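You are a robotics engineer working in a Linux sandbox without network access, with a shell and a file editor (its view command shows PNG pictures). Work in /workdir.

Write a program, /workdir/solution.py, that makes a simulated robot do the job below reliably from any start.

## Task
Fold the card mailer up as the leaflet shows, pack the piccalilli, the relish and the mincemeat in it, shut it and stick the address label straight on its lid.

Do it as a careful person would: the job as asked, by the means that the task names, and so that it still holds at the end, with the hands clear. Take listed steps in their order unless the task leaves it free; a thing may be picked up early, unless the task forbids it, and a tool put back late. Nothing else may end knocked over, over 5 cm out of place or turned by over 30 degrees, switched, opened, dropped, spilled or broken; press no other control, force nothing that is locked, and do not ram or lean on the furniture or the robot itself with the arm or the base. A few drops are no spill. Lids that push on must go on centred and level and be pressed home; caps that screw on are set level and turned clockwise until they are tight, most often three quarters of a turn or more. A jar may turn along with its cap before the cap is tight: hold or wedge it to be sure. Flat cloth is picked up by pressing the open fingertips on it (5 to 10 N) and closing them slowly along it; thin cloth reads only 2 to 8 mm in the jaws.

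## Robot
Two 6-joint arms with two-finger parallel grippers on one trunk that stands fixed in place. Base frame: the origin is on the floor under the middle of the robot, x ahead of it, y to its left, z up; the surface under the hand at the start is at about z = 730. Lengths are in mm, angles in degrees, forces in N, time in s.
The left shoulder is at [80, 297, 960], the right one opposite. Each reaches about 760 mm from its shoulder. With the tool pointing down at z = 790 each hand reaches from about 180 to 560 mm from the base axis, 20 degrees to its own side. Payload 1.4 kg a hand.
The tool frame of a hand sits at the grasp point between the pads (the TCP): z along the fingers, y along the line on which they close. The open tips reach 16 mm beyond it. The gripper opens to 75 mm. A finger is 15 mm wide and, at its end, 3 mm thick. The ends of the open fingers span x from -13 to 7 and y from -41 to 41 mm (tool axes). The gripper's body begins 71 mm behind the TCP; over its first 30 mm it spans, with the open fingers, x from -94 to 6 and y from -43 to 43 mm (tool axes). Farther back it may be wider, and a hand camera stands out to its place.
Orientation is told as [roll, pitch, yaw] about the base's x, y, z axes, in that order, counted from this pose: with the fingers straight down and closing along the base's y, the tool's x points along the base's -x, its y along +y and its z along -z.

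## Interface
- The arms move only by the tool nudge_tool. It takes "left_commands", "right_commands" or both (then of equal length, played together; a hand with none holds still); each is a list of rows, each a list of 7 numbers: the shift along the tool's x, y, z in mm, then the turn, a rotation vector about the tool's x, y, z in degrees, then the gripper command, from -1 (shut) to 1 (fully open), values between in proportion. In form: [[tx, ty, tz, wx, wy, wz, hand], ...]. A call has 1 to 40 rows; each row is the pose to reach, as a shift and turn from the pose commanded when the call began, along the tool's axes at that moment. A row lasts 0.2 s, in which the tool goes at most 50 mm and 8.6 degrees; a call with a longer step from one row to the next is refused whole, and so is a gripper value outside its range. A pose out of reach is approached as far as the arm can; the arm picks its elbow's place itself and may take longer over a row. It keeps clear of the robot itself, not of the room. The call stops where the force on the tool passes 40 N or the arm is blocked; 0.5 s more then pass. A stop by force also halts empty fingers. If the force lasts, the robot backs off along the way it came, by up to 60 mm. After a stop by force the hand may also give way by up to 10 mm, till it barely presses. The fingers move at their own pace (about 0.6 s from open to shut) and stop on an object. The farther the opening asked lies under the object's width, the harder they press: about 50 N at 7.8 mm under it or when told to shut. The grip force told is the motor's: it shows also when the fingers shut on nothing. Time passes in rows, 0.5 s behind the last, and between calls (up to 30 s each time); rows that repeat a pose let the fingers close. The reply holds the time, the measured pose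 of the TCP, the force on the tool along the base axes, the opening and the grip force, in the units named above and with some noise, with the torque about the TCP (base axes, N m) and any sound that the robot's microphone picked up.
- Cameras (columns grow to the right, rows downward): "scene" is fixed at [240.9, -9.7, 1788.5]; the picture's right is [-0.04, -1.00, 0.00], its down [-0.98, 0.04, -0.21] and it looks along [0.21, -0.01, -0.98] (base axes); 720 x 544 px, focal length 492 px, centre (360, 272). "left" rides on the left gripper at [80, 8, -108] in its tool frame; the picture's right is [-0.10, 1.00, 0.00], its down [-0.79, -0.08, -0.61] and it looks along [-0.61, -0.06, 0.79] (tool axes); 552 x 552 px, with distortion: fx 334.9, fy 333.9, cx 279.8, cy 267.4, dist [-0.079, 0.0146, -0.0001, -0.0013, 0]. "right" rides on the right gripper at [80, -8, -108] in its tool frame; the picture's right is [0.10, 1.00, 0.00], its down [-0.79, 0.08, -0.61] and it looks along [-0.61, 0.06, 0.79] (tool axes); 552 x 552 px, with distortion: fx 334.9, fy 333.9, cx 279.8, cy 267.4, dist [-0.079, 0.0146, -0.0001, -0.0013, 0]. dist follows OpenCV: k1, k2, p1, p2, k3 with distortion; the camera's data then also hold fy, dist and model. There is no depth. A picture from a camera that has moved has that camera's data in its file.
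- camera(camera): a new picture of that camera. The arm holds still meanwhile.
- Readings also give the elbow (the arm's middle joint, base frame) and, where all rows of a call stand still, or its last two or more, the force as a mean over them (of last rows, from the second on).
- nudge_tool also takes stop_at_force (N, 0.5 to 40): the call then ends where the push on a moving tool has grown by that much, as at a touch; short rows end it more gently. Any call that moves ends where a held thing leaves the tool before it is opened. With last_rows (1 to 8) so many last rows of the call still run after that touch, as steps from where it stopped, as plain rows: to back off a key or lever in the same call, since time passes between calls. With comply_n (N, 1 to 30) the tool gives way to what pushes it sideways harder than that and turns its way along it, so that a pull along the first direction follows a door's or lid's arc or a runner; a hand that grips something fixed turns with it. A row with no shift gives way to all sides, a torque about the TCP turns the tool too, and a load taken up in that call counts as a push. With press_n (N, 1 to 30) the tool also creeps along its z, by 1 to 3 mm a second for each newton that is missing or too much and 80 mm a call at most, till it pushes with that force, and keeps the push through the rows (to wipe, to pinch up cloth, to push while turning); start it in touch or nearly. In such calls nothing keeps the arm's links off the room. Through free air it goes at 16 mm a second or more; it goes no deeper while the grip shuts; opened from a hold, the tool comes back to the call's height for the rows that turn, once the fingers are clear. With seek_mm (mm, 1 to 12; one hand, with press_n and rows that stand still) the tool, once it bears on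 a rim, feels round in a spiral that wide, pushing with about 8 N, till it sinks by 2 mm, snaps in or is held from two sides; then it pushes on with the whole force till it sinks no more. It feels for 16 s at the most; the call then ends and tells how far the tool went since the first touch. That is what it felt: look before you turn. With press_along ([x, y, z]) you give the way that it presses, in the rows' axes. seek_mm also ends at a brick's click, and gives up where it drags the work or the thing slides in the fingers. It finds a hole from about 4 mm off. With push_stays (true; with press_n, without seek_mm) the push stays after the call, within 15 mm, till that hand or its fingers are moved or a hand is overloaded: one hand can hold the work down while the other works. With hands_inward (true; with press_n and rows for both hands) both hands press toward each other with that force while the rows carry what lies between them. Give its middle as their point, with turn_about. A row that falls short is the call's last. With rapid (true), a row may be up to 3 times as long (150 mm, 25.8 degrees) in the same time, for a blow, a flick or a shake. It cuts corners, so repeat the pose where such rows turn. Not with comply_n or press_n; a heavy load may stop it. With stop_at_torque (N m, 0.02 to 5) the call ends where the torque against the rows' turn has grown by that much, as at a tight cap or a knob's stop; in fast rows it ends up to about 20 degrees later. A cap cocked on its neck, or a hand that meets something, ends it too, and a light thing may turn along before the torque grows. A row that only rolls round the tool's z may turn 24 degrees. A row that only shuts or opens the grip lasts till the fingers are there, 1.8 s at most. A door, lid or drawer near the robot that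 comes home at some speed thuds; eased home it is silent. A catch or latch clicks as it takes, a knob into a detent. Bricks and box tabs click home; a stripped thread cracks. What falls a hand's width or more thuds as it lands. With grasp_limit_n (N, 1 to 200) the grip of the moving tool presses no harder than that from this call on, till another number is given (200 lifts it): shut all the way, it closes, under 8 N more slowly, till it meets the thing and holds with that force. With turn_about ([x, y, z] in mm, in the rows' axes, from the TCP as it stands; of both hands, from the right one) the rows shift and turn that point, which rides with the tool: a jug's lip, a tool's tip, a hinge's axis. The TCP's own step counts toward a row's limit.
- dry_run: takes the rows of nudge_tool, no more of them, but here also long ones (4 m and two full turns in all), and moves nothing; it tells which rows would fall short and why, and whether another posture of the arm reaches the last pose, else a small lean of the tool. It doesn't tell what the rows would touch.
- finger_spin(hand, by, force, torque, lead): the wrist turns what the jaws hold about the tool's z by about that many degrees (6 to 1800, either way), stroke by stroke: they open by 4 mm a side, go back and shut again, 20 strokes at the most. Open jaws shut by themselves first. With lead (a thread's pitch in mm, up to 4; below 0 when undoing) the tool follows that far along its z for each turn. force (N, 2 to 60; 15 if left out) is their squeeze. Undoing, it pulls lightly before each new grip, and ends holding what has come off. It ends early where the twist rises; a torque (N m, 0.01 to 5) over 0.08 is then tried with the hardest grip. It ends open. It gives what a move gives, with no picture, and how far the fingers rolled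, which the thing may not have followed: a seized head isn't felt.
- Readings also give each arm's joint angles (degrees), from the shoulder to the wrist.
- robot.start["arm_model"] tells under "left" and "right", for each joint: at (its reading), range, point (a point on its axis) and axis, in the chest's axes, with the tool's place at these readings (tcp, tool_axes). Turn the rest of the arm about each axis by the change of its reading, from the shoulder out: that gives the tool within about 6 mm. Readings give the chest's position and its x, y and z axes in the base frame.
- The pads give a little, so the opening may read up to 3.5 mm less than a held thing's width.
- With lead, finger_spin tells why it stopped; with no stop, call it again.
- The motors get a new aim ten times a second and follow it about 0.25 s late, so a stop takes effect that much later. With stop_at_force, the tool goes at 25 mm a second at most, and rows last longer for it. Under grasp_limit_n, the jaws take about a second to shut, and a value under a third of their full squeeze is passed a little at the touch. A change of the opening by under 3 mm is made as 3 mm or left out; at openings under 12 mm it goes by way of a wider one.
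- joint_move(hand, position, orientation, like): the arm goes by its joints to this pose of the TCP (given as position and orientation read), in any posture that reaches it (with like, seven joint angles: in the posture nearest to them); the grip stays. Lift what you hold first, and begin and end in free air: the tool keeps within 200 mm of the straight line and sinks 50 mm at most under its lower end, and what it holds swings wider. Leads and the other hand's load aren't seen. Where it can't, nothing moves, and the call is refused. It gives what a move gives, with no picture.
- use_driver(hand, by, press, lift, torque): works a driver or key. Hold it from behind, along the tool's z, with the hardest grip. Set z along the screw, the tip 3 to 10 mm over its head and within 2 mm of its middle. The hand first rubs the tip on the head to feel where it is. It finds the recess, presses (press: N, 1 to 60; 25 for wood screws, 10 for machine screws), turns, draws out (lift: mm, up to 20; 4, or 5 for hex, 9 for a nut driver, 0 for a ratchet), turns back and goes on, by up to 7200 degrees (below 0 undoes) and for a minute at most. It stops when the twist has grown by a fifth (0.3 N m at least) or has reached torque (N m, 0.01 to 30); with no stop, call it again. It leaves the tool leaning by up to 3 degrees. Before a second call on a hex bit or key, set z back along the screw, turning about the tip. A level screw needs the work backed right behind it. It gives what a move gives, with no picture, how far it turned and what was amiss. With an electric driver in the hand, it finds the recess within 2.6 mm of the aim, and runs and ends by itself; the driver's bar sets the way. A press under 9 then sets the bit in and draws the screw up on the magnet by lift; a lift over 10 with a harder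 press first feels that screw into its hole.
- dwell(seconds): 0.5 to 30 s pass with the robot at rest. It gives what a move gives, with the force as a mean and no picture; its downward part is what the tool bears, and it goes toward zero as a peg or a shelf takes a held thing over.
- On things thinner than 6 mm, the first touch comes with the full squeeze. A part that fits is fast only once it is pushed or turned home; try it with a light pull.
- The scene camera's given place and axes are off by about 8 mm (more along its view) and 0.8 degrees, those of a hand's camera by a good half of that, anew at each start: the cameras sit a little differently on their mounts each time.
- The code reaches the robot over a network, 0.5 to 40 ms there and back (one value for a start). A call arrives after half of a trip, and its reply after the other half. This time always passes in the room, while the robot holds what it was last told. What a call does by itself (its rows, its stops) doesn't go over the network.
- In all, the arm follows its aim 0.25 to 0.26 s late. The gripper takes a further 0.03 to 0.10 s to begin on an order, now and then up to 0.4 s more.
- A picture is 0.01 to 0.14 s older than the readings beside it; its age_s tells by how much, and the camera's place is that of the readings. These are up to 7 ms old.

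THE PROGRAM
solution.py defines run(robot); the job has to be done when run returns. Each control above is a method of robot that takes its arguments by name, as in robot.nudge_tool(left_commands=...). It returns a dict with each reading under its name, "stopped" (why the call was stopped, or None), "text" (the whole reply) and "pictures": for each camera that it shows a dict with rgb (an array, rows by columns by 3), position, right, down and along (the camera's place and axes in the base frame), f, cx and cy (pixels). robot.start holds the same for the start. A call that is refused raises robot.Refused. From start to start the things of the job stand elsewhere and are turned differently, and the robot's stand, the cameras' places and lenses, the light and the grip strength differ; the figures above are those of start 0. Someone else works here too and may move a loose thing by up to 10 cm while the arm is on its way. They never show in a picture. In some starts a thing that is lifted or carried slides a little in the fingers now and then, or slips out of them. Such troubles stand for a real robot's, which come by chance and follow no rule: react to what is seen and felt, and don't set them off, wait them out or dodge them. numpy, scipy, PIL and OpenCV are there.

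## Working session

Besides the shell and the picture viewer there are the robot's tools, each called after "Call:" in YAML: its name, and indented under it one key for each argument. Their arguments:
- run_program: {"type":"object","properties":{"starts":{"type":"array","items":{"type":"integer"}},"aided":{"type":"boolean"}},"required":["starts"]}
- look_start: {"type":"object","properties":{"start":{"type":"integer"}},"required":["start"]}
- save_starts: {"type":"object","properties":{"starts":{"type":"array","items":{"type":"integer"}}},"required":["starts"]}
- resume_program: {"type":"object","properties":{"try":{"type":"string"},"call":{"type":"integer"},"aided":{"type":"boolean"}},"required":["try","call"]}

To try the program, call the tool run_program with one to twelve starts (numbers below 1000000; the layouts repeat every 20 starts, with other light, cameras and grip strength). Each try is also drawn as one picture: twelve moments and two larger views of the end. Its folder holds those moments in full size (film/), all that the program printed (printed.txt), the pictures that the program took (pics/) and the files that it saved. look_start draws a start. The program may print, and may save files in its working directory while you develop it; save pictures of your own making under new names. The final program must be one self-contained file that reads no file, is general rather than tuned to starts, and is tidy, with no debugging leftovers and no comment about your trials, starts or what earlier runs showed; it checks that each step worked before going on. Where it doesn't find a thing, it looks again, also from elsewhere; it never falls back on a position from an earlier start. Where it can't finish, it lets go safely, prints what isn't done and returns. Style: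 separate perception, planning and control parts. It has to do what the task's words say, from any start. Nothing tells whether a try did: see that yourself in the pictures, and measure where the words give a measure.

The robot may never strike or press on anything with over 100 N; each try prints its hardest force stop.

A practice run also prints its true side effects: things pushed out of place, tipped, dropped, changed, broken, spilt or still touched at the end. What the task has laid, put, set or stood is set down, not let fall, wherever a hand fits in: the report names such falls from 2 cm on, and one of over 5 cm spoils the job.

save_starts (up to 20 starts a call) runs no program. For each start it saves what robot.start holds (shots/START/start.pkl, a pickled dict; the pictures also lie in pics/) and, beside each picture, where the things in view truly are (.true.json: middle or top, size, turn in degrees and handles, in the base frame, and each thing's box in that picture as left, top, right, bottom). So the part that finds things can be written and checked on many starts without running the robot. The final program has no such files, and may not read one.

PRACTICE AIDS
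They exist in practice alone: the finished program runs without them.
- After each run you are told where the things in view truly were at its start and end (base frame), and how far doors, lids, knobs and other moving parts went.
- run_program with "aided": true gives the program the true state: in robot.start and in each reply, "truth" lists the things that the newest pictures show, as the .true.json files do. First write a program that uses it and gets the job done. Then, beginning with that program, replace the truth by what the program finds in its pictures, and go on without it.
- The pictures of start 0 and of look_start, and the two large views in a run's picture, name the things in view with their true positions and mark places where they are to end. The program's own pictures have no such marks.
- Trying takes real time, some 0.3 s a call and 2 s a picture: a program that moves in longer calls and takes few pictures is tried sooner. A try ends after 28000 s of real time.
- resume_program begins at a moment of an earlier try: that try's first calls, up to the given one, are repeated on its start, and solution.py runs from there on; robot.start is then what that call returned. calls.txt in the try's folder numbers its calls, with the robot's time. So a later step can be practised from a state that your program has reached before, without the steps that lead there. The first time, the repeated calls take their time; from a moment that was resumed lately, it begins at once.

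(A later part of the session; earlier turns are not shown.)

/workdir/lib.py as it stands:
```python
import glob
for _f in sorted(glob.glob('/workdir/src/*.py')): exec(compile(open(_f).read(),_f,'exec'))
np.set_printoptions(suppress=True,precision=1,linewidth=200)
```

Call:
run_program:
  starts: [20,21,24,32,34,36,37,30]
  aided: true

```text
start 20: the program ran to its end; ended at 1358 s after 620 calls; force stops 0; side effects: none; picture: runs/080_start20/film.png
truly, at the start (base frame, mm): card mailer middle [388.0, 18.0, 740.0], turned -90.0 degrees; piccalilli middle [343.0, 281.0, 758.0], turned -60.0 degrees; card mailer inside top [392.0, 18.0, 742.0], turned -90.0 degrees; relish middle [478.0, 359.0, 758.0], turned -90.0 degrees; mincemeat middle [662.0, 334.0, 755.0], turned 23.0 degrees; address label middle [506.0, -316.0, 814.0], turned -90.0 degrees; card mailer right front ear middle [312.0, -92.0, 740.0], turned to -0.0 degrees (shut 90.0, open 0.0); card mailer right outer wall middle [389.0, -99.0, 740.0], turned to 0.0 degrees (shut 90.0, open 0.0); card mailer right wall top middle [389.0, -129.0, 740.0], turned to -0.0 degrees (shut 90.0, open 0.0); card mailer front wall middle [311.0, 18.0, 740.0], turned to 0.0 degrees (shut 90.0, open 0.0); card mailer right inner wall middle [389.0, -158.0, 740.0], turned to -0.0 degrees (shut 90.0, open 0.0); card mailer right back ear middle [466.0, -91.0, 740.0], turned to 0.0 degrees (shut 90.0, open 0.0); parcel project board middle [455.0, 19.0, 734.0], turned -90.0 degrees; card mailer back wall middle [466.0, 19.0, 740.0], turned to -0.0 degrees (shut 90.0, open 0.0); card mailer left front ear middle [311.0, 127.0, 740.0], turned to -0.0 degrees (shut 90.0, open 0.0); card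 mailer right lid wing middle [544.0, -79.0, 740.0], turned to 0.0 degrees (shut 90.0, open 0.0)
truly, at the end (base frame, mm): address label middle [381.0, 27.0, 793.0], turned -88.0 degrees; label feeder middle [559.0, -316.0, 776.0], turned -89.0 degrees; card mailer left wall top middle [384.0, 127.0, 793.0], turned to 92.1 degrees (shut 90.0, open 0.0); card mailer left outer wall middle [384.0, 130.0, 767.0], turned to 89.5 degrees (shut 90.0, open 0.0); card mailer left inner wall middle [384.0, 123.0, 768.0], turned to 87.1 degrees (shut 90.0, open 0.0); card mailer left lid wing middle [385.0, 118.0, 772.0], turned to 92.3 degrees (shut 90.0, open 0.0)
truly, parts that move: card mailer right front ear turns from 90 (shut) to 0 (open) degrees: -0 at the start, -3.1 to 157.8 on the way, 89.4 at the end; card mailer right outer wall turns from 90 (shut) to 0 (open) degrees: 0 at the start, 0 to 90.5 on the way, 89.5 at the end; card mailer right wall top turns from 90 (shut) to 0 (open) degrees: -0 at the start, -0.1 to 92.7 on the way, 81.2 at the end; card mailer front wall turns from 90 (shut) to 0 (open) degrees: 0 at the start, 0 to 136 on the way, 89.3 at the end; card mailer right inner wall turns from 90 (shut) to 0 (open) degrees: -0 at the start, -0 to 108.6 on the way, 97.9 at the end; card mailer right back ear turns from 90 (shut) to 0 (open) degrees: 0 at the start, -19.4 to 156.6 on the way, 89.5 at the end; card mailer back wall turns from 90 (shut) to 0 (open) degrees: -0 at the start, -0 to 144.6 on the way, 91.2 at the end; card mailer left front ear turns from 90 (shut) to 0 (open) degrees: -0 at the start, -3.1 to 164.6 on the way, 89.6 at the end
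Could not pack the piccalilli: the piccalilli is no longer where it was.
Could not pack the mincemeat: the mincemeat is no longer where it was.
Could not pack the mincemeat: the mincemeat is no longer where it was.

start 21: the program ran to its end; ended at 438 s after 207 calls; force stops 0; side effects: none; picture: runs/080_start21/film.png
truly, at the start (base frame, mm): card mailer middle [290.0, -125.0, 740.0], turned -90.0 degrees; piccalilli middle [212.0, 118.0, 758.0], turned -69.0 degrees; card mailer inside top [294.0, -125.0, 742.0], turned -90.0 degrees; relish middle [216.0, 194.0, 758.0], turned 151.0 degrees; mincemeat middle [531.0, 205.0, 758.0], turned 2.0 degrees; address label middle [408.0, -460.0, 814.0], turned -90.0 degrees; card mailer right back ear middle [367.0, -235.0, 740.0], turned to 0.0 degrees (shut 90.0, open 0.0); card mailer right outer wall middle [291.0, -243.0, 740.0], turned to 0.0 degrees (shut 90.0, open 0.0); card mailer right wall top middle [291.0, -273.0, 740.0], turned to -0.0 degrees (shut 90.0, open 0.0); card mailer right inner wall middle [291.0, -302.0, 740.0], turned to -0.0 degrees (shut 90.0, open 0.0); card mailer back wall middle [368.0, -125.0, 740.0], turned to -0.0 degrees (shut 90.0, open 0.0); parcel project board middle [357.0, -125.0, 734.0], turned -90.0 degrees; card mailer left inner wall middle [289.0, 51.0, 740.0], turned to -0.0 degrees (shut 90.0, open 0.0); card mailer right lid wing middle [446.0, -223.0, 740.0], turned to 0.0 degrees (shut 90.0, open 0.0); card mailer right front ear middle [214.0, -235.0, 740.0], turned to -0.0 degrees (shut 90.0, open 0.0); card mailer left wall top middle [290.0, 22.0, 740.0], turned to -0.0 degrees (shut 90.0, open 0.0)
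truly, at the end (base frame, mm): card mailer middle [332.0, -125.0, 740.0], turned -90.0 degrees; piccalilli middle [321.0, 257.0, 758.0], turned -70.0 degrees; card mailer inside top [336.0, -125.0, 742.0], turned -90.0 degrees; relish middle [491.0, 257.0, 758.0], turned -109.0 degrees; mincemeat middle [531.0, 205.0, 758.0], turned 2.0 degrees; address label middle [408.0, -460.0, 814.0], turned -90.0 degrees; card mailer left wall top middle [332.0, 22.0, 741.0], turned to 0.0 degrees (shut 90.0, open 0.0); card mailer left inner wall middle [332.0, 51.0, 741.0], turned to 0.0 degrees (shut 90.0, open 0.0); card mailer right wall top middle [333.0, -273.0, 741.0], turned to 0.0 degrees (shut 90.0, open 0.0); card mailer right inner wall middle [333.0, -302.0, 741.0], turned to 0.0 degrees (shut 90.0, open 0.0); card mailer left outer wall middle [332.0, -8.0, 741.0], turned to 0.1 degrees (shut 90.0, open 0.0); card mailer right outer wall middle [333.0, -243.0, 741.0], turned to 0.0 degrees (shut 90.0, open 0.0); card mailer left back ear middle [409.0, -16.0, 741.0], turned to 0.0 degrees (shut 90.0, open 0.0); card mailer right back ear middle [409.0, -235.0, 741.0], turned to 0.0 degrees (shut 90.0, open 0.0); card mailer left front ear middle [256.0, -16.0, 741.0], turned to 0.1 degrees (shut 90.0, open 0.0); card mailer right front ear middle [256.0, -235.0, 741.0], turned to 0.1 degrees (shut 90.0, open 0.0)
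truly, parts that move: card mailer right back ear turns from 90 (shut) to 0 (open) degrees: 0 at the start, 0 to 0 on the way, 0 at the end; card mailer right outer wall turns from 90 (shut) to 0 (open) degrees: 0 at the start, 0 to 0 on the way, 0 at the end; card mailer right wall top turns from 90 (shut) to 0 (open) degrees: -0 at the start, -0 to -0 on the way, 0 at the end; card mailer right inner wall turns from 90 (shut) to 0 (open) degrees: -0 at the start, -0 to -0 on the way, 0 at the end; card mailer back wall turns from 90 (shut) to 0 (open) degrees: -0 at the start, -0 to -0 on the way, -0 at the end; card mailer left inner wall turns from 90 (shut) to 0 (open) degrees: -0 at the start, -0 to -0 on the way, 0 at the end; card mailer right lid wing turns from 90 (shut) to 0 (open) degrees: 0 at the start, 0 to 0 on the way, 0 at the end; card mailer right front ear turns from 90 (shut) to 0 (open) degrees: -0 at the start, -0 to 0.1 on the way, 0.1 at the end

start 24: the program ran to its end; ended at 954 s after 421 calls; force stops 1, the hardest at 58 N; side effects: none; picture: runs/080_start24/film.png
truly, at the start (base frame, mm): card mailer middle [308.0, -75.0, 740.0], turned -90.0 degrees; piccalilli middle [305.0, 192.0, 758.0], turned 137.0 degrees; card mailer inside top [312.0, -75.0, 742.0], turned -90.0 degrees; relish middle [237.0, 204.0, 758.0], turned -174.0 degrees; mincemeat middle [543.0, 289.0, 758.0], turned -180.0 degrees; address label middle [424.0, -410.0, 814.0], turned -90.0 degrees; card mailer left inner wall middle [309.0, 101.0, 740.0], turned to -0.0 degrees (shut 90.0, open 0.0); card mailer left wall top middle [309.0, 72.0, 740.0], turned to -0.0 degrees (shut 90.0, open 0.0); card mailer left outer wall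 middle [308.0, 42.0, 740.0], turned to 0.0 degrees (shut 90.0, open 0.0); card mailer left back ear middle [385.0, 34.0, 740.0], turned to 0.0 degrees (shut 90.0, open 0.0); card mailer right outer wall middle [308.0, -193.0, 740.0], turned to 0.0 degrees (shut 90.0, open 0.0); card mailer left front ear middle [232.0, 35.0, 740.0], turned to -0.0 degrees (shut 90.0, open 0.0); card mailer right front ear middle [232.0, -185.0, 740.0], turned to -0.0 degrees (shut 90.0, open 0.0); card mailer right wall top middle [308.0, -223.0, 740.0], turned to -0.0 degrees (shut 90.0, open 0.0); card mailer left lid wing middle [464.0, 23.0, 740.0], turned to 0.0 degrees (shut 90.0, open 0.0); card mailer right back ear middle [385.0, -185.0, 740.0], turned to 0.0 degrees (shut 90.0, open 0.0)
truly, at the end (base frame, mm): card mailer middle [403.0, -25.0, 791.0], turned -107.0 degrees; piccalilli middle [451.0, 305.0, 758.0], turned 147.0 degrees; relish middle [491.0, 274.0, 758.0], turned -104.0 degrees; mincemeat middle [543.0, 289.0, 758.0], turned -180.0 degrees; address label middle [424.0, -410.0, 814.0], turned -90.0 degrees; card mailer left front ear middle [450.0, 54.0, 838.0], turned to 83.5 degrees (shut 90.0, open 0.0); card mailer left wall top middle [450.0, 114.0, 792.0], turned to 0.9 degrees (shut 90.0, open 0.0); card mailer left inner wall middle [461.0, 141.0, 792.0], turned to 1.0 degrees (shut 90.0, open 0.0); card mailer left outer wall middle [439.0, 86.0, 791.0], turned to 4.2 degrees (shut 90.0, open 0.0); card mailer right inner wall middle [429.0, -156.0, 805.0], turned to 70.3 degrees (shut 90.0, open 0.0); card mailer right front ear middle [398.0, -116.0, 838.0], turned to 89.4 degrees (shut 90.0, open 0.0); card mailer right wall top middle [403.0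, -161.0, 800.0], turned to 9.8 degrees (shut 90.0, open 0.0); card mailer front wall middle [412.0, -28.0, 856.0], turned to 67.0 degrees (shut 90.0, open 0.0); card mailer right outer wall middle [388.0, -136.0, 795.0], turned to 45.3 degrees (shut 90.0, open 0.0); card mailer left back ear middle [463.0, 48.0, 763.0], turned to 89.5 degrees (shut 90.0, open 0.0); card mailer right lid wing middle [484.0, -153.0, 743.0], turned to 3.5 degrees (shut 90.0, open 0.0)
truly, parts that move: card mailer left inner wall turns from 90 (shut) to 0 (open) degrees: -0 at the start, -0 to 1.1 on the way, 1 at the end; card mailer left wall top turns from 90 (shut) to 0 (open) degrees: -0 at the start, -0.2 to 1.3 on the way, 0.9 at the end; card mailer left outer wall turns from 90 (shut) to 0 (open) degrees: 0 at the start, -0.4 to 17.4 on the way, 4.2 at the end; card mailer left back ear turns from 90 (shut) to 0 (open) degrees: 0 at the start, -6.4 to 155.5 on the way, 89.5 at the end; card mailer right outer wall turns from 90 (shut) to 0 (open) degrees: 0 at the start, 0 to 90.6 on the way, 45.3 at the end; card mailer left front ear turns from 90 (shut) to 0 (open) degrees: -0 at the start, -1.8 to 151.6 on the way, 83.5 at the end; card mailer right front ear turns from 90 (shut) to 0 (open) degrees: -0 at the start, -1.8 to 161.4 on the way, 89.4 at the end; card mailer right wall top turns from 90 (shut) to 0 (open) degrees: -0 at the start, -6.2 to 62.3 on the way, 9.8 at the end
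Could not raise the lid: the right hand has no room at [ 593. -234.  705.].
Could not raise the lid: the right hand has no room at [ 621. -182.  707.].
Could not raise the lid: the right hand has no room at [ 602. -183.  692.].

start 32: the program crashed; ended at 411 s after 182 calls; force stops 0; side effects: none; picture: runs/080_start32/film.png
truly, at the start (base frame, mm): card mailer middle [445.0, -100.0, 740.0], turned -90.0 degrees; piccalilli middle [369.0, 154.0, 758.0], turned 127.0 degrees; card mailer inside top [449.0, -100.0, 742.0], turned -90.0 degrees; relish middle [446.0, 166.0, 758.0], turned -111.0 degrees; mincemeat middle [722.0, 193.0, 755.0], turned -115.0 degrees; address label middle [561.0, -435.0, 814.0], turned -90.0 degrees; card mailer left front ear middle [368.0, 10.0, 740.0], turned to -0.0 degrees (shut 90.0, open 0.0); card mailer left inner wall middle [445.0, 76.0, 740.0], turned to -0.0 degrees (shut 90.0, open 0.0); card mailer right front ear middle [368.0, -210.0, 740.0], turned to -0.0 degrees (shut 90.0, open 0.0); card mailer left wall top middle [445.0, 47.0, 740.0], turned to -0.0 degrees (shut 90.0, open 0.0); card mailer front wall middle [367.0, -100.0, 740.0], turned to 0.0 degrees (shut 90.0, open 0.0); card mailer left outer wall middle [445.0, 17.0, 740.0], turned to 0.0 degrees (shut 90.0, open 0.0); card mailer right outer wall middle [445.0, -218.0, 740.0], turned to 0.0 degrees (shut 90.0, open 0.0); card mailer right wall top middle [445.0, -247.0, 740.0], turned to -0.0 degrees (shut 90.0, open 0.0); card mailer right inner wall middle [445.0, -276.0, 740.0], turned to -0.0 degrees (shut 90.0, open 0.0); card mailer left back ear middle [522.0, 10.0, 740.0], turned to 0.0 degrees (shut 90.0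, open 0.0)
truly, at the end (base frame, mm): card mailer middle [445.0, -100.0, 740.0], turned -90.0 degrees; piccalilli middle [369.0, 154.0, 758.0], turned 127.0 degrees; card mailer inside top [449.0, -100.0, 742.0], turned -90.0 degrees; mincemeat middle [722.0, 193.0, 755.0], turned -115.0 degrees; address label middle [561.0, -435.0, 814.0], turned -90.0 degrees; card mailer right inner wall middle [445.0, -276.0, 740.0], turned to -0.0 degrees (shut 90.0, open 0.0); card mailer right wall top middle [445.0, -247.0, 740.0], turned to -0.0 degrees (shut 90.0, open 0.0); card mailer right front ear middle [368.0, -210.0, 740.0], turned to -0.0 degrees (shut 90.0, open 0.0); label feeder middle [613.0, -435.0, 776.0], turned -90.0 degrees; card mailer right outer wall middle [445.0, -218.0, 740.0], turned to 0.0 degrees (shut 90.0, open 0.0); card mailer right back ear middle [522.0, -210.0, 740.0], turned to 0.0 degrees (shut 90.0, open 0.0)
truly, parts that move: card mailer left front ear turns from 90 (shut) to 0 (open) degrees: -0 at the start, -0 to -0 on the way, -0 at the end; card mailer left inner wall turns from 90 (shut) to 0 (open) degrees: -0 at the start, -0 to -0 on the way, -0 at the end; card mailer right front ear turns from 90 (shut) to 0 (open) degrees: -0 at the start, -0 to -0 on the way, -0 at the end; card mailer left wall top turns from 90 (shut) to 0 (open) degrees: -0 at the start, -0 to -0 on the way, -0 at the end; card mailer front wall turns from 90 (shut) to 0 (open) degrees: 0 at the start, 0 to 0 on the way, 0 at the end; card mailer left outer wall turns from 90 (shut) to 0 (open) degrees: 0 at the start, 0 to 0 on the way, 0 at the end; card mailer right outer wall turns from 90 (shut) to 0 (open) degrees: 0 at the start, 0 to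 0 on the way, 0 at the end; card mailer right wall top turns from 90 (shut) to 0 (open) degrees: -0 at the start, -0 to -0 on the way, -0 at the end
Traceback (most recent call last):
  File "solution.py", line 4, in run
    HALT.add(('*',5)); finish(start(robot))
                              ~~~~~^^^^^^^
  File "/workdir/x.py", line 159, in start
    job=Job(Tap(robot)); job.survey(); T=job.rig.robot.seen
                         ~~~~~~~~~~^^
  File "/workdir/src/e_job.py", line 65, in survey
    raise Trouble("the pictures of the flat mailer do not agree")
lib.Trouble: the pictures of the flat mailer do not agree

start 34: the program ran to its end; ended at 1184 s after 522 calls; force stops 0; side effects: none; picture: runs/080_start34/film.png
truly, at the start (base frame, mm): card mailer middle [351.0, -105.0, 740.0], turned -89.0 degrees; piccalilli middle [290.0, 232.0, 758.0], turned 161.0 degrees; card mailer inside top [355.0, -105.0, 742.0], turned -89.0 degrees; relish middle [438.0, 340.0, 755.0], turned -14.0 degrees; mincemeat middle [599.0, 225.0, 758.0], turned -38.0 degrees; address label middle [472.0, -438.0, 814.0], turned -89.0 degrees; card mailer right outer wall middle [353.0, -222.0, 740.0], turned to 0.0 degrees (shut 90.0, open 0.0); card mailer left inner wall middle [349.0, 72.0, 740.0], turned to -0.0 degrees (shut 90.0, open 0.0); card mailer right wall top middle [354.0, -252.0, 740.0], turned to -0.0 degrees (shut 90.0, open 0.0); card mailer right back ear middle [430.0, -213.0, 740.0], turned to 0.0 degrees (shut 90.0, open 0.0); card mailer left wall top middle [349.0, 43.0, 740.0], turned to -0.0 degrees (shut 90.0, open 0.0); card mailer right inner wall middle [354.0, -281.0, 740.0], turned to -0.0 degrees (shut 90.0,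 open 0.0); card mailer right front ear middle [276.0, -216.0, 740.0], turned to -0.0 degrees (shut 90.0, open 0.0); card mailer left outer wall middle [350.0, 13.0, 740.0], turned to 0.0 degrees (shut 90.0, open 0.0); card mailer left front ear middle [273.0, 4.0, 740.0], turned to -0.0 degrees (shut 90.0, open 0.0); card mailer back wall middle [430.0, -103.0, 740.0], turned to -0.0 degrees (shut 90.0, open 0.0)
truly, at the end (base frame, mm): card mailer middle [372.0, 6.0, 740.0], turned -89.0 degrees; piccalilli middle [383.0, 9.0, 761.0], turned 160.0 degrees; card mailer inside top [376.0, 6.0, 742.0], turned -89.0 degrees; relish middle [367.0, -37.0, 761.0], turned -106.0 degrees; mincemeat middle [371.0, 60.0, 761.0], turned -117.0 degrees; address label middle [472.0, -438.0, 814.0], turned -89.0 degrees; card mailer tuck flap middle [472.0, 7.0, 907.0], turned to -1.5 degrees (shut 90.0, open 0.0); card mailer left wall top middle [371.0, 93.0, 794.0], turned to 90.4 degrees (shut 90.0, open 0.0); card mailer left lid wing middle [443.0, 105.0, 840.0], turned to -0.2 degrees (shut 90.0, open 0.0); card mailer lid middle [443.0, 6.0, 840.0], turned to -21.8 degrees (shut 90.0, open 0.0); card mailer left front ear middle [342.0, 93.0, 766.0], turned to 89.4 degrees (shut 90.0, open 0.0); card mailer right lid wing middle [445.0, -92.0, 840.0], turned to -1.1 degrees (shut 90.0, open 0.0); card mailer left inner wall middle [371.0, 90.0, 768.0], turned to 88.8 degrees (shut 90.0, open 0.0); card mailer left outer wall middle [371.0, 97.0, 767.0], turned to 89.5 degrees (shut 90.0, open 0.0); card mailer front wall middle [320.0, 5.0, 767.0], turned to 89.4 degrees (shut 90.0, open 0.0); card mailer left back ear middle [400.0, 94.0, 766.0], turned to 89.4 degrees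 (shut 90.0, open 0.0)
truly, parts that move: card mailer right outer wall turns from 90 (shut) to 0 (open) degrees: 0 at the start, 0 to 90.5 on the way, 89.5 at the end; card mailer left inner wall turns from 90 (shut) to 0 (open) degrees: -0 at the start, -0 to 109.2 on the way, 88.8 at the end; card mailer right wall top turns from 90 (shut) to 0 (open) degrees: -0 at the start, -0 to 91 on the way, 82.9 at the end; card mailer right back ear turns from 90 (shut) to 0 (open) degrees: 0 at the start, -18.9 to 153.7 on the way, 89.4 at the end; card mailer left wall top turns from 90 (shut) to 0 (open) degrees: -0 at the start, -0.2 to 99.4 on the way, 90.4 at the end; card mailer right inner wall turns from 90 (shut) to 0 (open) degrees: -0 at the start, -0 to 109.3 on the way, 96.2 at the end; card mailer right front ear turns from 90 (shut) to 0 (open) degrees: -0 at the start, -3.7 to 157.7 on the way, 89.4 at the end; card mailer left outer wall turns from 90 (shut) to 0 (open) degrees: 0 at the start, 0 to 90.5 on the way, 89.5 at the end

start 36: the program ran to its end; ended at 1632 s after 738 calls; force stops 0; side effects: none; picture: runs/080_start36/film.png
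truly, at the start (base frame, mm): card mailer middle [285.0, -53.0, 740.0], turned -90.0 degrees; piccalilli middle [245.0, 297.0, 758.0], turned 142.0 degrees; card mailer inside top [289.0, -53.0, 742.0], turned -90.0 degrees; relish middle [209.0, 186.0, 758.0], turned 102.0 degrees; mincemeat middle [515.0, 282.0, 758.0], turned 1.0 degrees; address label middle [399.0, -389.0, 814.0], turned -90.0 degrees; card mailer right outer wall middle [285.0, -171.0, 740.0], turned to 0.0 degrees (shut 90.0, open 0.0); card mailer right back ear middle [361.0, -164.0, 740.0], turned to 0.0 degrees (shut 90.0, open 0.0); card mailer right wall top middle [284.0, -201.0, 740.0], turned to -0.0 degrees (shut 90.0, open 0.0); card mailer back wall middle [364.0, -54.0, 740.0], turned to -0.0 degrees (shut 90.0, open 0.0); parcel project board middle [352.0, -54.0, 734.0], turned -90.0 degrees; card mailer right inner wall middle [284.0, -230.0, 740.0], turned to -0.0 degrees (shut 90.0, open 0.0); card mailer right front ear middle [208.0, -163.0, 740.0], turned to -0.0 degrees (shut 90.0, open 0.0); card mailer left inner wall middle [287.0, 123.0, 740.0], turned to -0.0 degrees (shut 90.0, open 0.0); card mailer right lid wing middle [440.0, -153.0, 740.0], turned to 0.0 degrees (shut 90.0, open 0.0); card mailer front wall middle [208.0, -53.0, 740.0], turned to 0.0 degrees (shut 90.0, open 0.0)
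truly, at the end (base frame, mm): card mailer middle [411.0, 1.0, 740.0], turned -93.0 degrees; relish middle [380.0, -56.0, 761.0], turned -44.0 degrees; mincemeat middle [388.0, 39.0, 761.0], turned -93.0 degrees; address label middle [428.0, -7.0, 808.0], turned -75.0 degrees; card mailer right wall top middle [407.0, -87.0, 794.0], turned to 80.0 degrees (shut 90.0, open 0.0); card mailer right lid wing middle [406.0, -79.0, 793.0], turned to 88.2 degrees (shut 90.0, open 0.0); card mailer left wall top middle [416.0, 89.0, 793.0], turned to 90.6 degrees (shut 90.0, open 0.0); card mailer left lid wing middle [414.0, 80.0, 793.0], turned to 92.0 degrees (shut 90.0, open 0.0); card mailer right inner wall middle [407.0, -83.0, 769.0], turned to 99.1 degrees (shut 90.0, open 0.0); card mailer tuck flap middle [366.0, 3.0, 804.0], turned to 99.3 degrees (shut 90.0, open 0.0); card mailer right outer wall middle [407.0, -90.0, 767.0], turned to 89.5 degrees (shut 90.0, open 0.0); card mailer lid middle [417.0, 1.0, 810.0], turned to 71.3 degrees (shut 90.0, open 0.0); card mailer left front ear middle [386.0, 90.0, 766.0], turned to 89.4 degrees (shut 90.0, open 0.0); card mailer left outer wall middle [416.0, 92.0, 767.0], turned to 89.4 degrees (shut 90.0, open 0.0); card mailer front wall middle [359.0, 4.0, 767.0], turned to 88.1 degrees (shut 90.0, open 0.0); parcel project board middle [353.0, -54.0, 734.0], turned -90.0 degrees
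truly, parts that move: card mailer right outer wall turns from 90 (shut) to 0 (open) degrees: 0 at the start, 0 to 90.5 on the way, 89.5 at the end; card mailer right back ear turns from 90 (shut) to 0 (open) degrees: 0 at the start, -13.6 to 160.8 on the way, 89.4 at the end; card mailer right wall top turns from 90 (shut) to 0 (open) degrees: -0 at the start, -0 to 90.9 on the way, 80 at the end; card mailer back wall turns from 90 (shut) to 0 (open) degrees: -0 at the start, -0 to 142.6 on the way, 89.1 at the end; card mailer right inner wall turns from 90 (shut) to 0 (open) degrees: -0 at the start, -0 to 108.4 on the way, 99.1 at the end; card mailer right front ear turns from 90 (shut) to 0 (open) degrees: -0 at the start, -3.3 to 160.7 on the way, 89.4 at the end; card mailer left inner wall turns from 90 (shut) to 0 (open) degrees: -0 at the start, -0 to 104.4 on the way, 88.6 at the end; card mailer right lid wing turns from 90 (shut) to 0 (open) degrees: 0 at the start, 0 to 153.9 on the way, 88.2 at the end
Could not move the relish aside: the relish is not in the hand.
Could not pack the piccalilli: the piccalilli is not in the hand.
Could not stick the label on: the right hand cannot reach [365. -45. 842.].
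Could not stick the label on: the label is not on its feeder.
Could not stick the label on: the label is not on its feeder.
Could not stick the label on: the label is not on its feeder.

start 37: the program ran to its end; ended at 828 s after 339 calls; force stops 0; side effects: none; picture: runs/080_start37/film.png
truly, at the start (base frame, mm): card mailer middle [386.0, 6.0, 740.0], turned -89.0 degrees; piccalilli middle [308.0, 261.0, 758.0], turned -16.0 degrees; card mailer inside top [390.0, 6.0, 742.0], turned -89.0 degrees; relish middle [486.0, 203.0, 758.0], turned 110.0 degrees; mincemeat middle [657.0, 334.0, 755.0], turned -104.0 degrees; address label middle [507.0, -327.0, 814.0], turned -89.0 degrees; card mailer left inner wall middle [383.0, 182.0, 740.0], turned to -0.0 degrees (shut 90.0, open 0.0); card mailer left wall top middle [384.0, 153.0, 740.0], turned to -0.0 degrees (shut 90.0, open 0.0); card mailer left front ear middle [308.0, 114.0, 740.0], turned to -0.0 degrees (shut 90.0, open 0.0); card mailer left outer wall middle [384.0, 123.0, 740.0], turned to 0.0 degrees (shut 90.0, open 0.0); card mailer left back ear middle [461.0, 117.0, 740.0], turned to 0.0 degrees (shut 90.0, open 0.0); label feeder middle [559.0, -326.0, 776.0], turned -89.0 degrees; card mailer front wall middle [308.0, 5.0, 740.0], turned to 0.0 degrees (shut 90.0, open 0.0); card mailer left lid wing middle [540.0, 107.0, 740.0], turned to 0.0 degrees (shut 90.0, open 0.0); parcel project board middle [453.0, 7.0, 734.0], turned -89.0 degrees; card mailer back wall middle [464.0, 7.0, 740.0], turned to -0.0 degrees (shut 90.0, open 0.0)
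truly, at the end (base frame, mm): card mailer middle [424.0, 2.0, 740.0], turned -161.0 degrees; piccalilli middle [308.0, 261.0, 758.0], turned -16.0 degrees; card mailer inside top [425.0, -2.0, 742.0], turned -161.0 degrees; relish middle [492.0, 291.0, 758.0], turned 110.0 degrees; mincemeat middle [653.0, 334.0, 757.0], turned -103.0 degrees; address label middle [507.0, -327.0, 814.0], turned -89.0 degrees; card mailer tuck flap middle [434.0, -29.0, 915.0], turned to 0.1 degrees (shut 90.0, open 0.0); card mailer right lid wing middle [360.0, -85.0, 846.0], turned to -64.0 degrees (shut 90.0, open 0.0); card mailer lid middle [438.0, -40.0, 843.0], turned to 10.5 degrees (shut 90.0, open 0.0); card mailer left lid wing middle [531.0, -9.0, 844.0], turned to -1.3 degrees (shut 90.0, open 0.0); card mailer left front ear middle [496.0, 59.0, 766.0], turned to 90.6 degrees (shut 90.0, open 0.0); card mailer front wall middle [407.0, 52.0, 767.0], turned to 88.1 degrees (shut 90.0, open 0.0); card mailer right wall top middle [340.0, -26.0, 794.0], turned to 80.7 degrees (shut 90.0, open 0.0); card mailer right back ear middle [350.0, -54.0, 766.0], turned to 89.4 degrees (shut 90.0, open 0.0); card mailer back wall middle [440.0, -47.0, 767.0], turned to 88.7 degrees (shut 90.0, open 0.0); card mailer left back ear middle [524.0, 3.0, 766.0], turned to 67.9 degrees (shut 90.0, open 0.0)
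truly, parts that move: card mailer left inner wall turns from 90 (shut) to 0 (open) degrees: -0 at the start, -0 to 1 on the way, 0.7 at the end; card mailer left wall top turns from 90 (shut) to 0 (open) degrees: -0 at the start, -0.3 to 1.3 on the way, 0.6 at the end; card mailer left front ear turns from 90 (shut) to 0 (open) degrees: -0 at the start, -4.1 to 161.6 on the way, 90.6 at the end; card mailer left outer wall turns from 90 (shut) to 0 (open) degrees: 0 at the start, 0 to 13.2 on the way, 0.2 at the end; card mailer left back ear turns from 90 (shut) to 0 (open) degrees: 0 at the start, -11.5 to 146.6 on the way, 67.9 at the end; card mailer front wall turns from 90 (shut) to 0 (open) degrees: 0 at the start, 0 to 136.6 on the way, 88.1 at the end; card mailer left lid wing turns from 90 (shut) to 0 (open) degrees: 0 at the start, -2.3 to 0 on the way, -1.3 at the end; card mailer back wall turns from 90 (shut) to 0 (open) degrees: -0 at the start, -0 to 145.2 on the way, 88.7 at the end
Could not fold the front wall: the right hand has no room at [ 387. -111.  777.].
Could not fold the right ears: the right hand cannot reach [306. -13. 800.].

start 30: the program ran to its end; ended at 415 s after 216 calls; force stops 0; side effects: none; picture: runs/080_start30/film.png
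truly, at the start (base frame, mm): card mailer middle [391.0, -155.0, 740.0], turned -91.0 degrees; piccalilli middle [318.0, 29.0, 758.0], turned -95.0 degrees; card mailer inside top [395.0, -155.0, 742.0], turned -91.0 degrees; relish middle [359.0, 141.0, 758.0], turned 171.0 degrees; mincemeat middle [625.0, 185.0, 758.0], turned -104.0 degrees; address label middle [499.0, -492.0, 814.0], turned -91.0 degrees; card mailer left inner wall middle [395.0, 21.0, 740.0], turned to -0.0 degrees (shut 90.0, open 0.0); card mailer left wall top middle [394.0, -8.0, 740.0], turned to -0.0 degrees (shut 90.0, open 0.0); card mailer left front ear middle [316.0, -44.0, 740.0], turned to -0.0 degrees (shut 90.0, open 0.0); card mailer left outer wall middle [393.0, -37.0, 740.0], turned to 0.0 degrees (shut 90.0, open 0.0); card mailer right front ear middle [312.0, -263.0, 740.0], turned to -0.0 degrees (shut 90.0, open 0.0); card mailer right outer wall middle [388.0, -272.0, 740.0], turned to 0.0 degrees (shut 90.0, open 0.0); card mailer right wall top middle [387.0, -302.0, 740.0], turned to -0.0 degrees (shut 90.0, open 0.0); card mailer front wall middle [313.0, -153.0, 740.0], turned to 0.0 degrees (shut 90.0, open 0.0); card mailer right inner wall middle [387.0, -331.0, 740.0], turned to -0.0 degrees (shut 90.0, open 0.0); card mailer left back ear middle [470.0, -47.0, 740.0], turned to 0.0 degrees (shut 90.0, open 0.0)
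truly, at the end (base frame, mm): card mailer middle [390.0, -155.0, 740.0], turned -91.0 degrees; piccalilli middle [525.0, 215.0, 758.0], turned 83.0 degrees; card mailer inside top [394.0, -155.0, 742.0], turned -91.0 degrees; relish middle [560.0, 188.0, 758.0], turned -161.0 degrees; mincemeat middle [589.0, 226.0, 758.0], turned -62.0 degrees; address label middle [499.0, -492.0, 814.0], turned -91.0 degrees; card mailer left wall top middle [393.0, -8.0, 741.0], turned to 0.0 degrees (shut 90.0, open 0.0); card mailer left inner wall middle [394.0, 21.0, 741.0], turned to -0.0 degrees (shut 90.0, open 0.0); card mailer left outer wall middle [393.0, -37.0, 741.0], turned to 0.1 degrees (shut 90.0, open 0.0); card mailer right wall top middle [387.0, -302.0, 741.0], turned to -0.0 degrees (shut 90.0, open 0.0); card mailer right inner wall middle [386.0, -331.0, 741.0], turned to -0.0 degrees (shut 90.0, open 0.0); card mailer right outer wall middle [387.0, -272.0, 741.0], turned to 0.0 degrees (shut 90.0, open 0.0); card mailer left back ear middle [469.0, -47.0, 741.0], turned to 0.0 degrees (shut 90.0, open 0.0); card mailer left front ear middle [317.0, -44.0, 746.0], turned to 0.0 degrees (shut 90.0, open 0.0); card mailer right back ear middle [464.0, -266.0, 740.0], turned to 0.0 degrees (shut 90.0, open 0.0); card mailer right front ear middle [311.0, -263.0, 746.0], turned to 0.0 degrees (shut 90.0, open 0.0)
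truly, parts that move: card mailer left inner wall turns from 90 (shut) to 0 (open) degrees: -0 at the start, -0 to -0 on the way, -0 at the end; card mailer left wall top turns from 90 (shut) to 0 (open) degrees: -0 at the start, -0 to -0 on the way, 0 at the end; card mailer left front ear turns from 90 (shut) to 0 (open) degrees: -0 at the start, -0 to -0 on the way, 0 at the end; card mailer left outer wall turns from 90 (shut) to 0 (open) degrees: 0 at the start, 0 to 0.1 on the way, 0.1 at the end; card mailer right front ear turns from 90 (shut) to 0 (open) degrees: -0 at the start, -0 to -0 on the way, 0 at the end; card mailer right outer wall turns from 90 (shut) to 0 (open) degrees: 0 at the start, 0 to 0 on the way, 0 at the end; card mailer right wall top turns from 90 (shut) to 0 (open) degrees: -0 at the start, -0 to -0 on the way, -0 at the end; card mailer front wall turns from 90 (shut) to 0 (open) degrees: 0 at the start, 0 to 32.7 on the way, 12.1 at the end
Could not move the piccalilli aside: the piccalilli is not in the hand.
Could not move the relish aside: the relish is not in the hand.
Could not move the relish aside: the relish is not in the hand.
Could not move the relish aside: the left hand cannot reach [549. 190. 838.].
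Could not move the piccalilli aside: the piccalilli is not in the hand.
```

```bash
cd /workdir && ls && wc -l src/*.py x.py && cat lg.sh && cat build.py && cat dev_solution.py
```

```text
__pycache__
all.sh
build.py
dev.py
dev_solution.py
ed.py
fj.py
fm.py
last.sh
lay.py
lg.sh
lib.py
ob.py
pics
runs
sh.py
shots
solution.py
src
start0
t.py
t2.py
tab.py
tab2.py
v
x.py
   321 src/a_geom.py
   261 src/b_see.py
   211 src/b_see2.py
   135 src/b_see3.py
   256 src/c_ctl.py
   670 src/d_plan.py
   812 src/e_job.py
   176 x.py
  2842 total
# usage: lg.sh run start [from-pattern] [to-pattern]
f=/workdir/runs/$(printf %03d $1)_start$2/log.txt
if [ -z "$3" ]; then grep -E "^STEP|^ SEE|PRINT|CRASH|HALT|^END|^ JAR|^ LABEL|NOTE|call " $f | sed -E 's/ real=.*//; s/^ SEE (#[0-9]+) .*\| err/ \1 e/; s/STEP //; s/ the / /g; s/nudge_tool //; s/; commanded pose.*//' | awk '/^ #/{printf "%s",$0;next}{printf "\n%s",$0}END{print ""}' | cut -c1-150
else sed -n "/$3/,/${4:-^END}/p" $f | grep -v "^   s " | cut -c1-140; fi
import glob,re,ast,sys
s=''.join(open(f).read() for f in sorted(glob.glob('/workdir/src/*.py')))
s=re.sub(r'^ *trace(_\w+)?\(.*\n','',s,flags=re.M)
tree=ast.parse(s)
names=[n.name for n in ast.walk(tree) if isinstance(n,(ast.FunctionDef,ast.ClassDef))]+[t.id for n in tree.body if isinstance(n,ast.Assign) for t in ast.walk(n.targets[0]) if isinstance(t,ast.Name)]
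print('unused',[n for n in names if len(re.findall(r'\b'+n+r'\b',s))<2 and n not in('run','__init__')],'lines',s.count('\n'),'long',sum(len(l)>130 for l in s.split('\n')))
open(sys.argv[1] if len(sys.argv)>1 else '/workdir/solution.py','w').write(s)
import sys; sys.path.insert(0,'/workdir')
from x import *
def run(robot):
    HALT.add(('*',5)); finish(start(robot))
```

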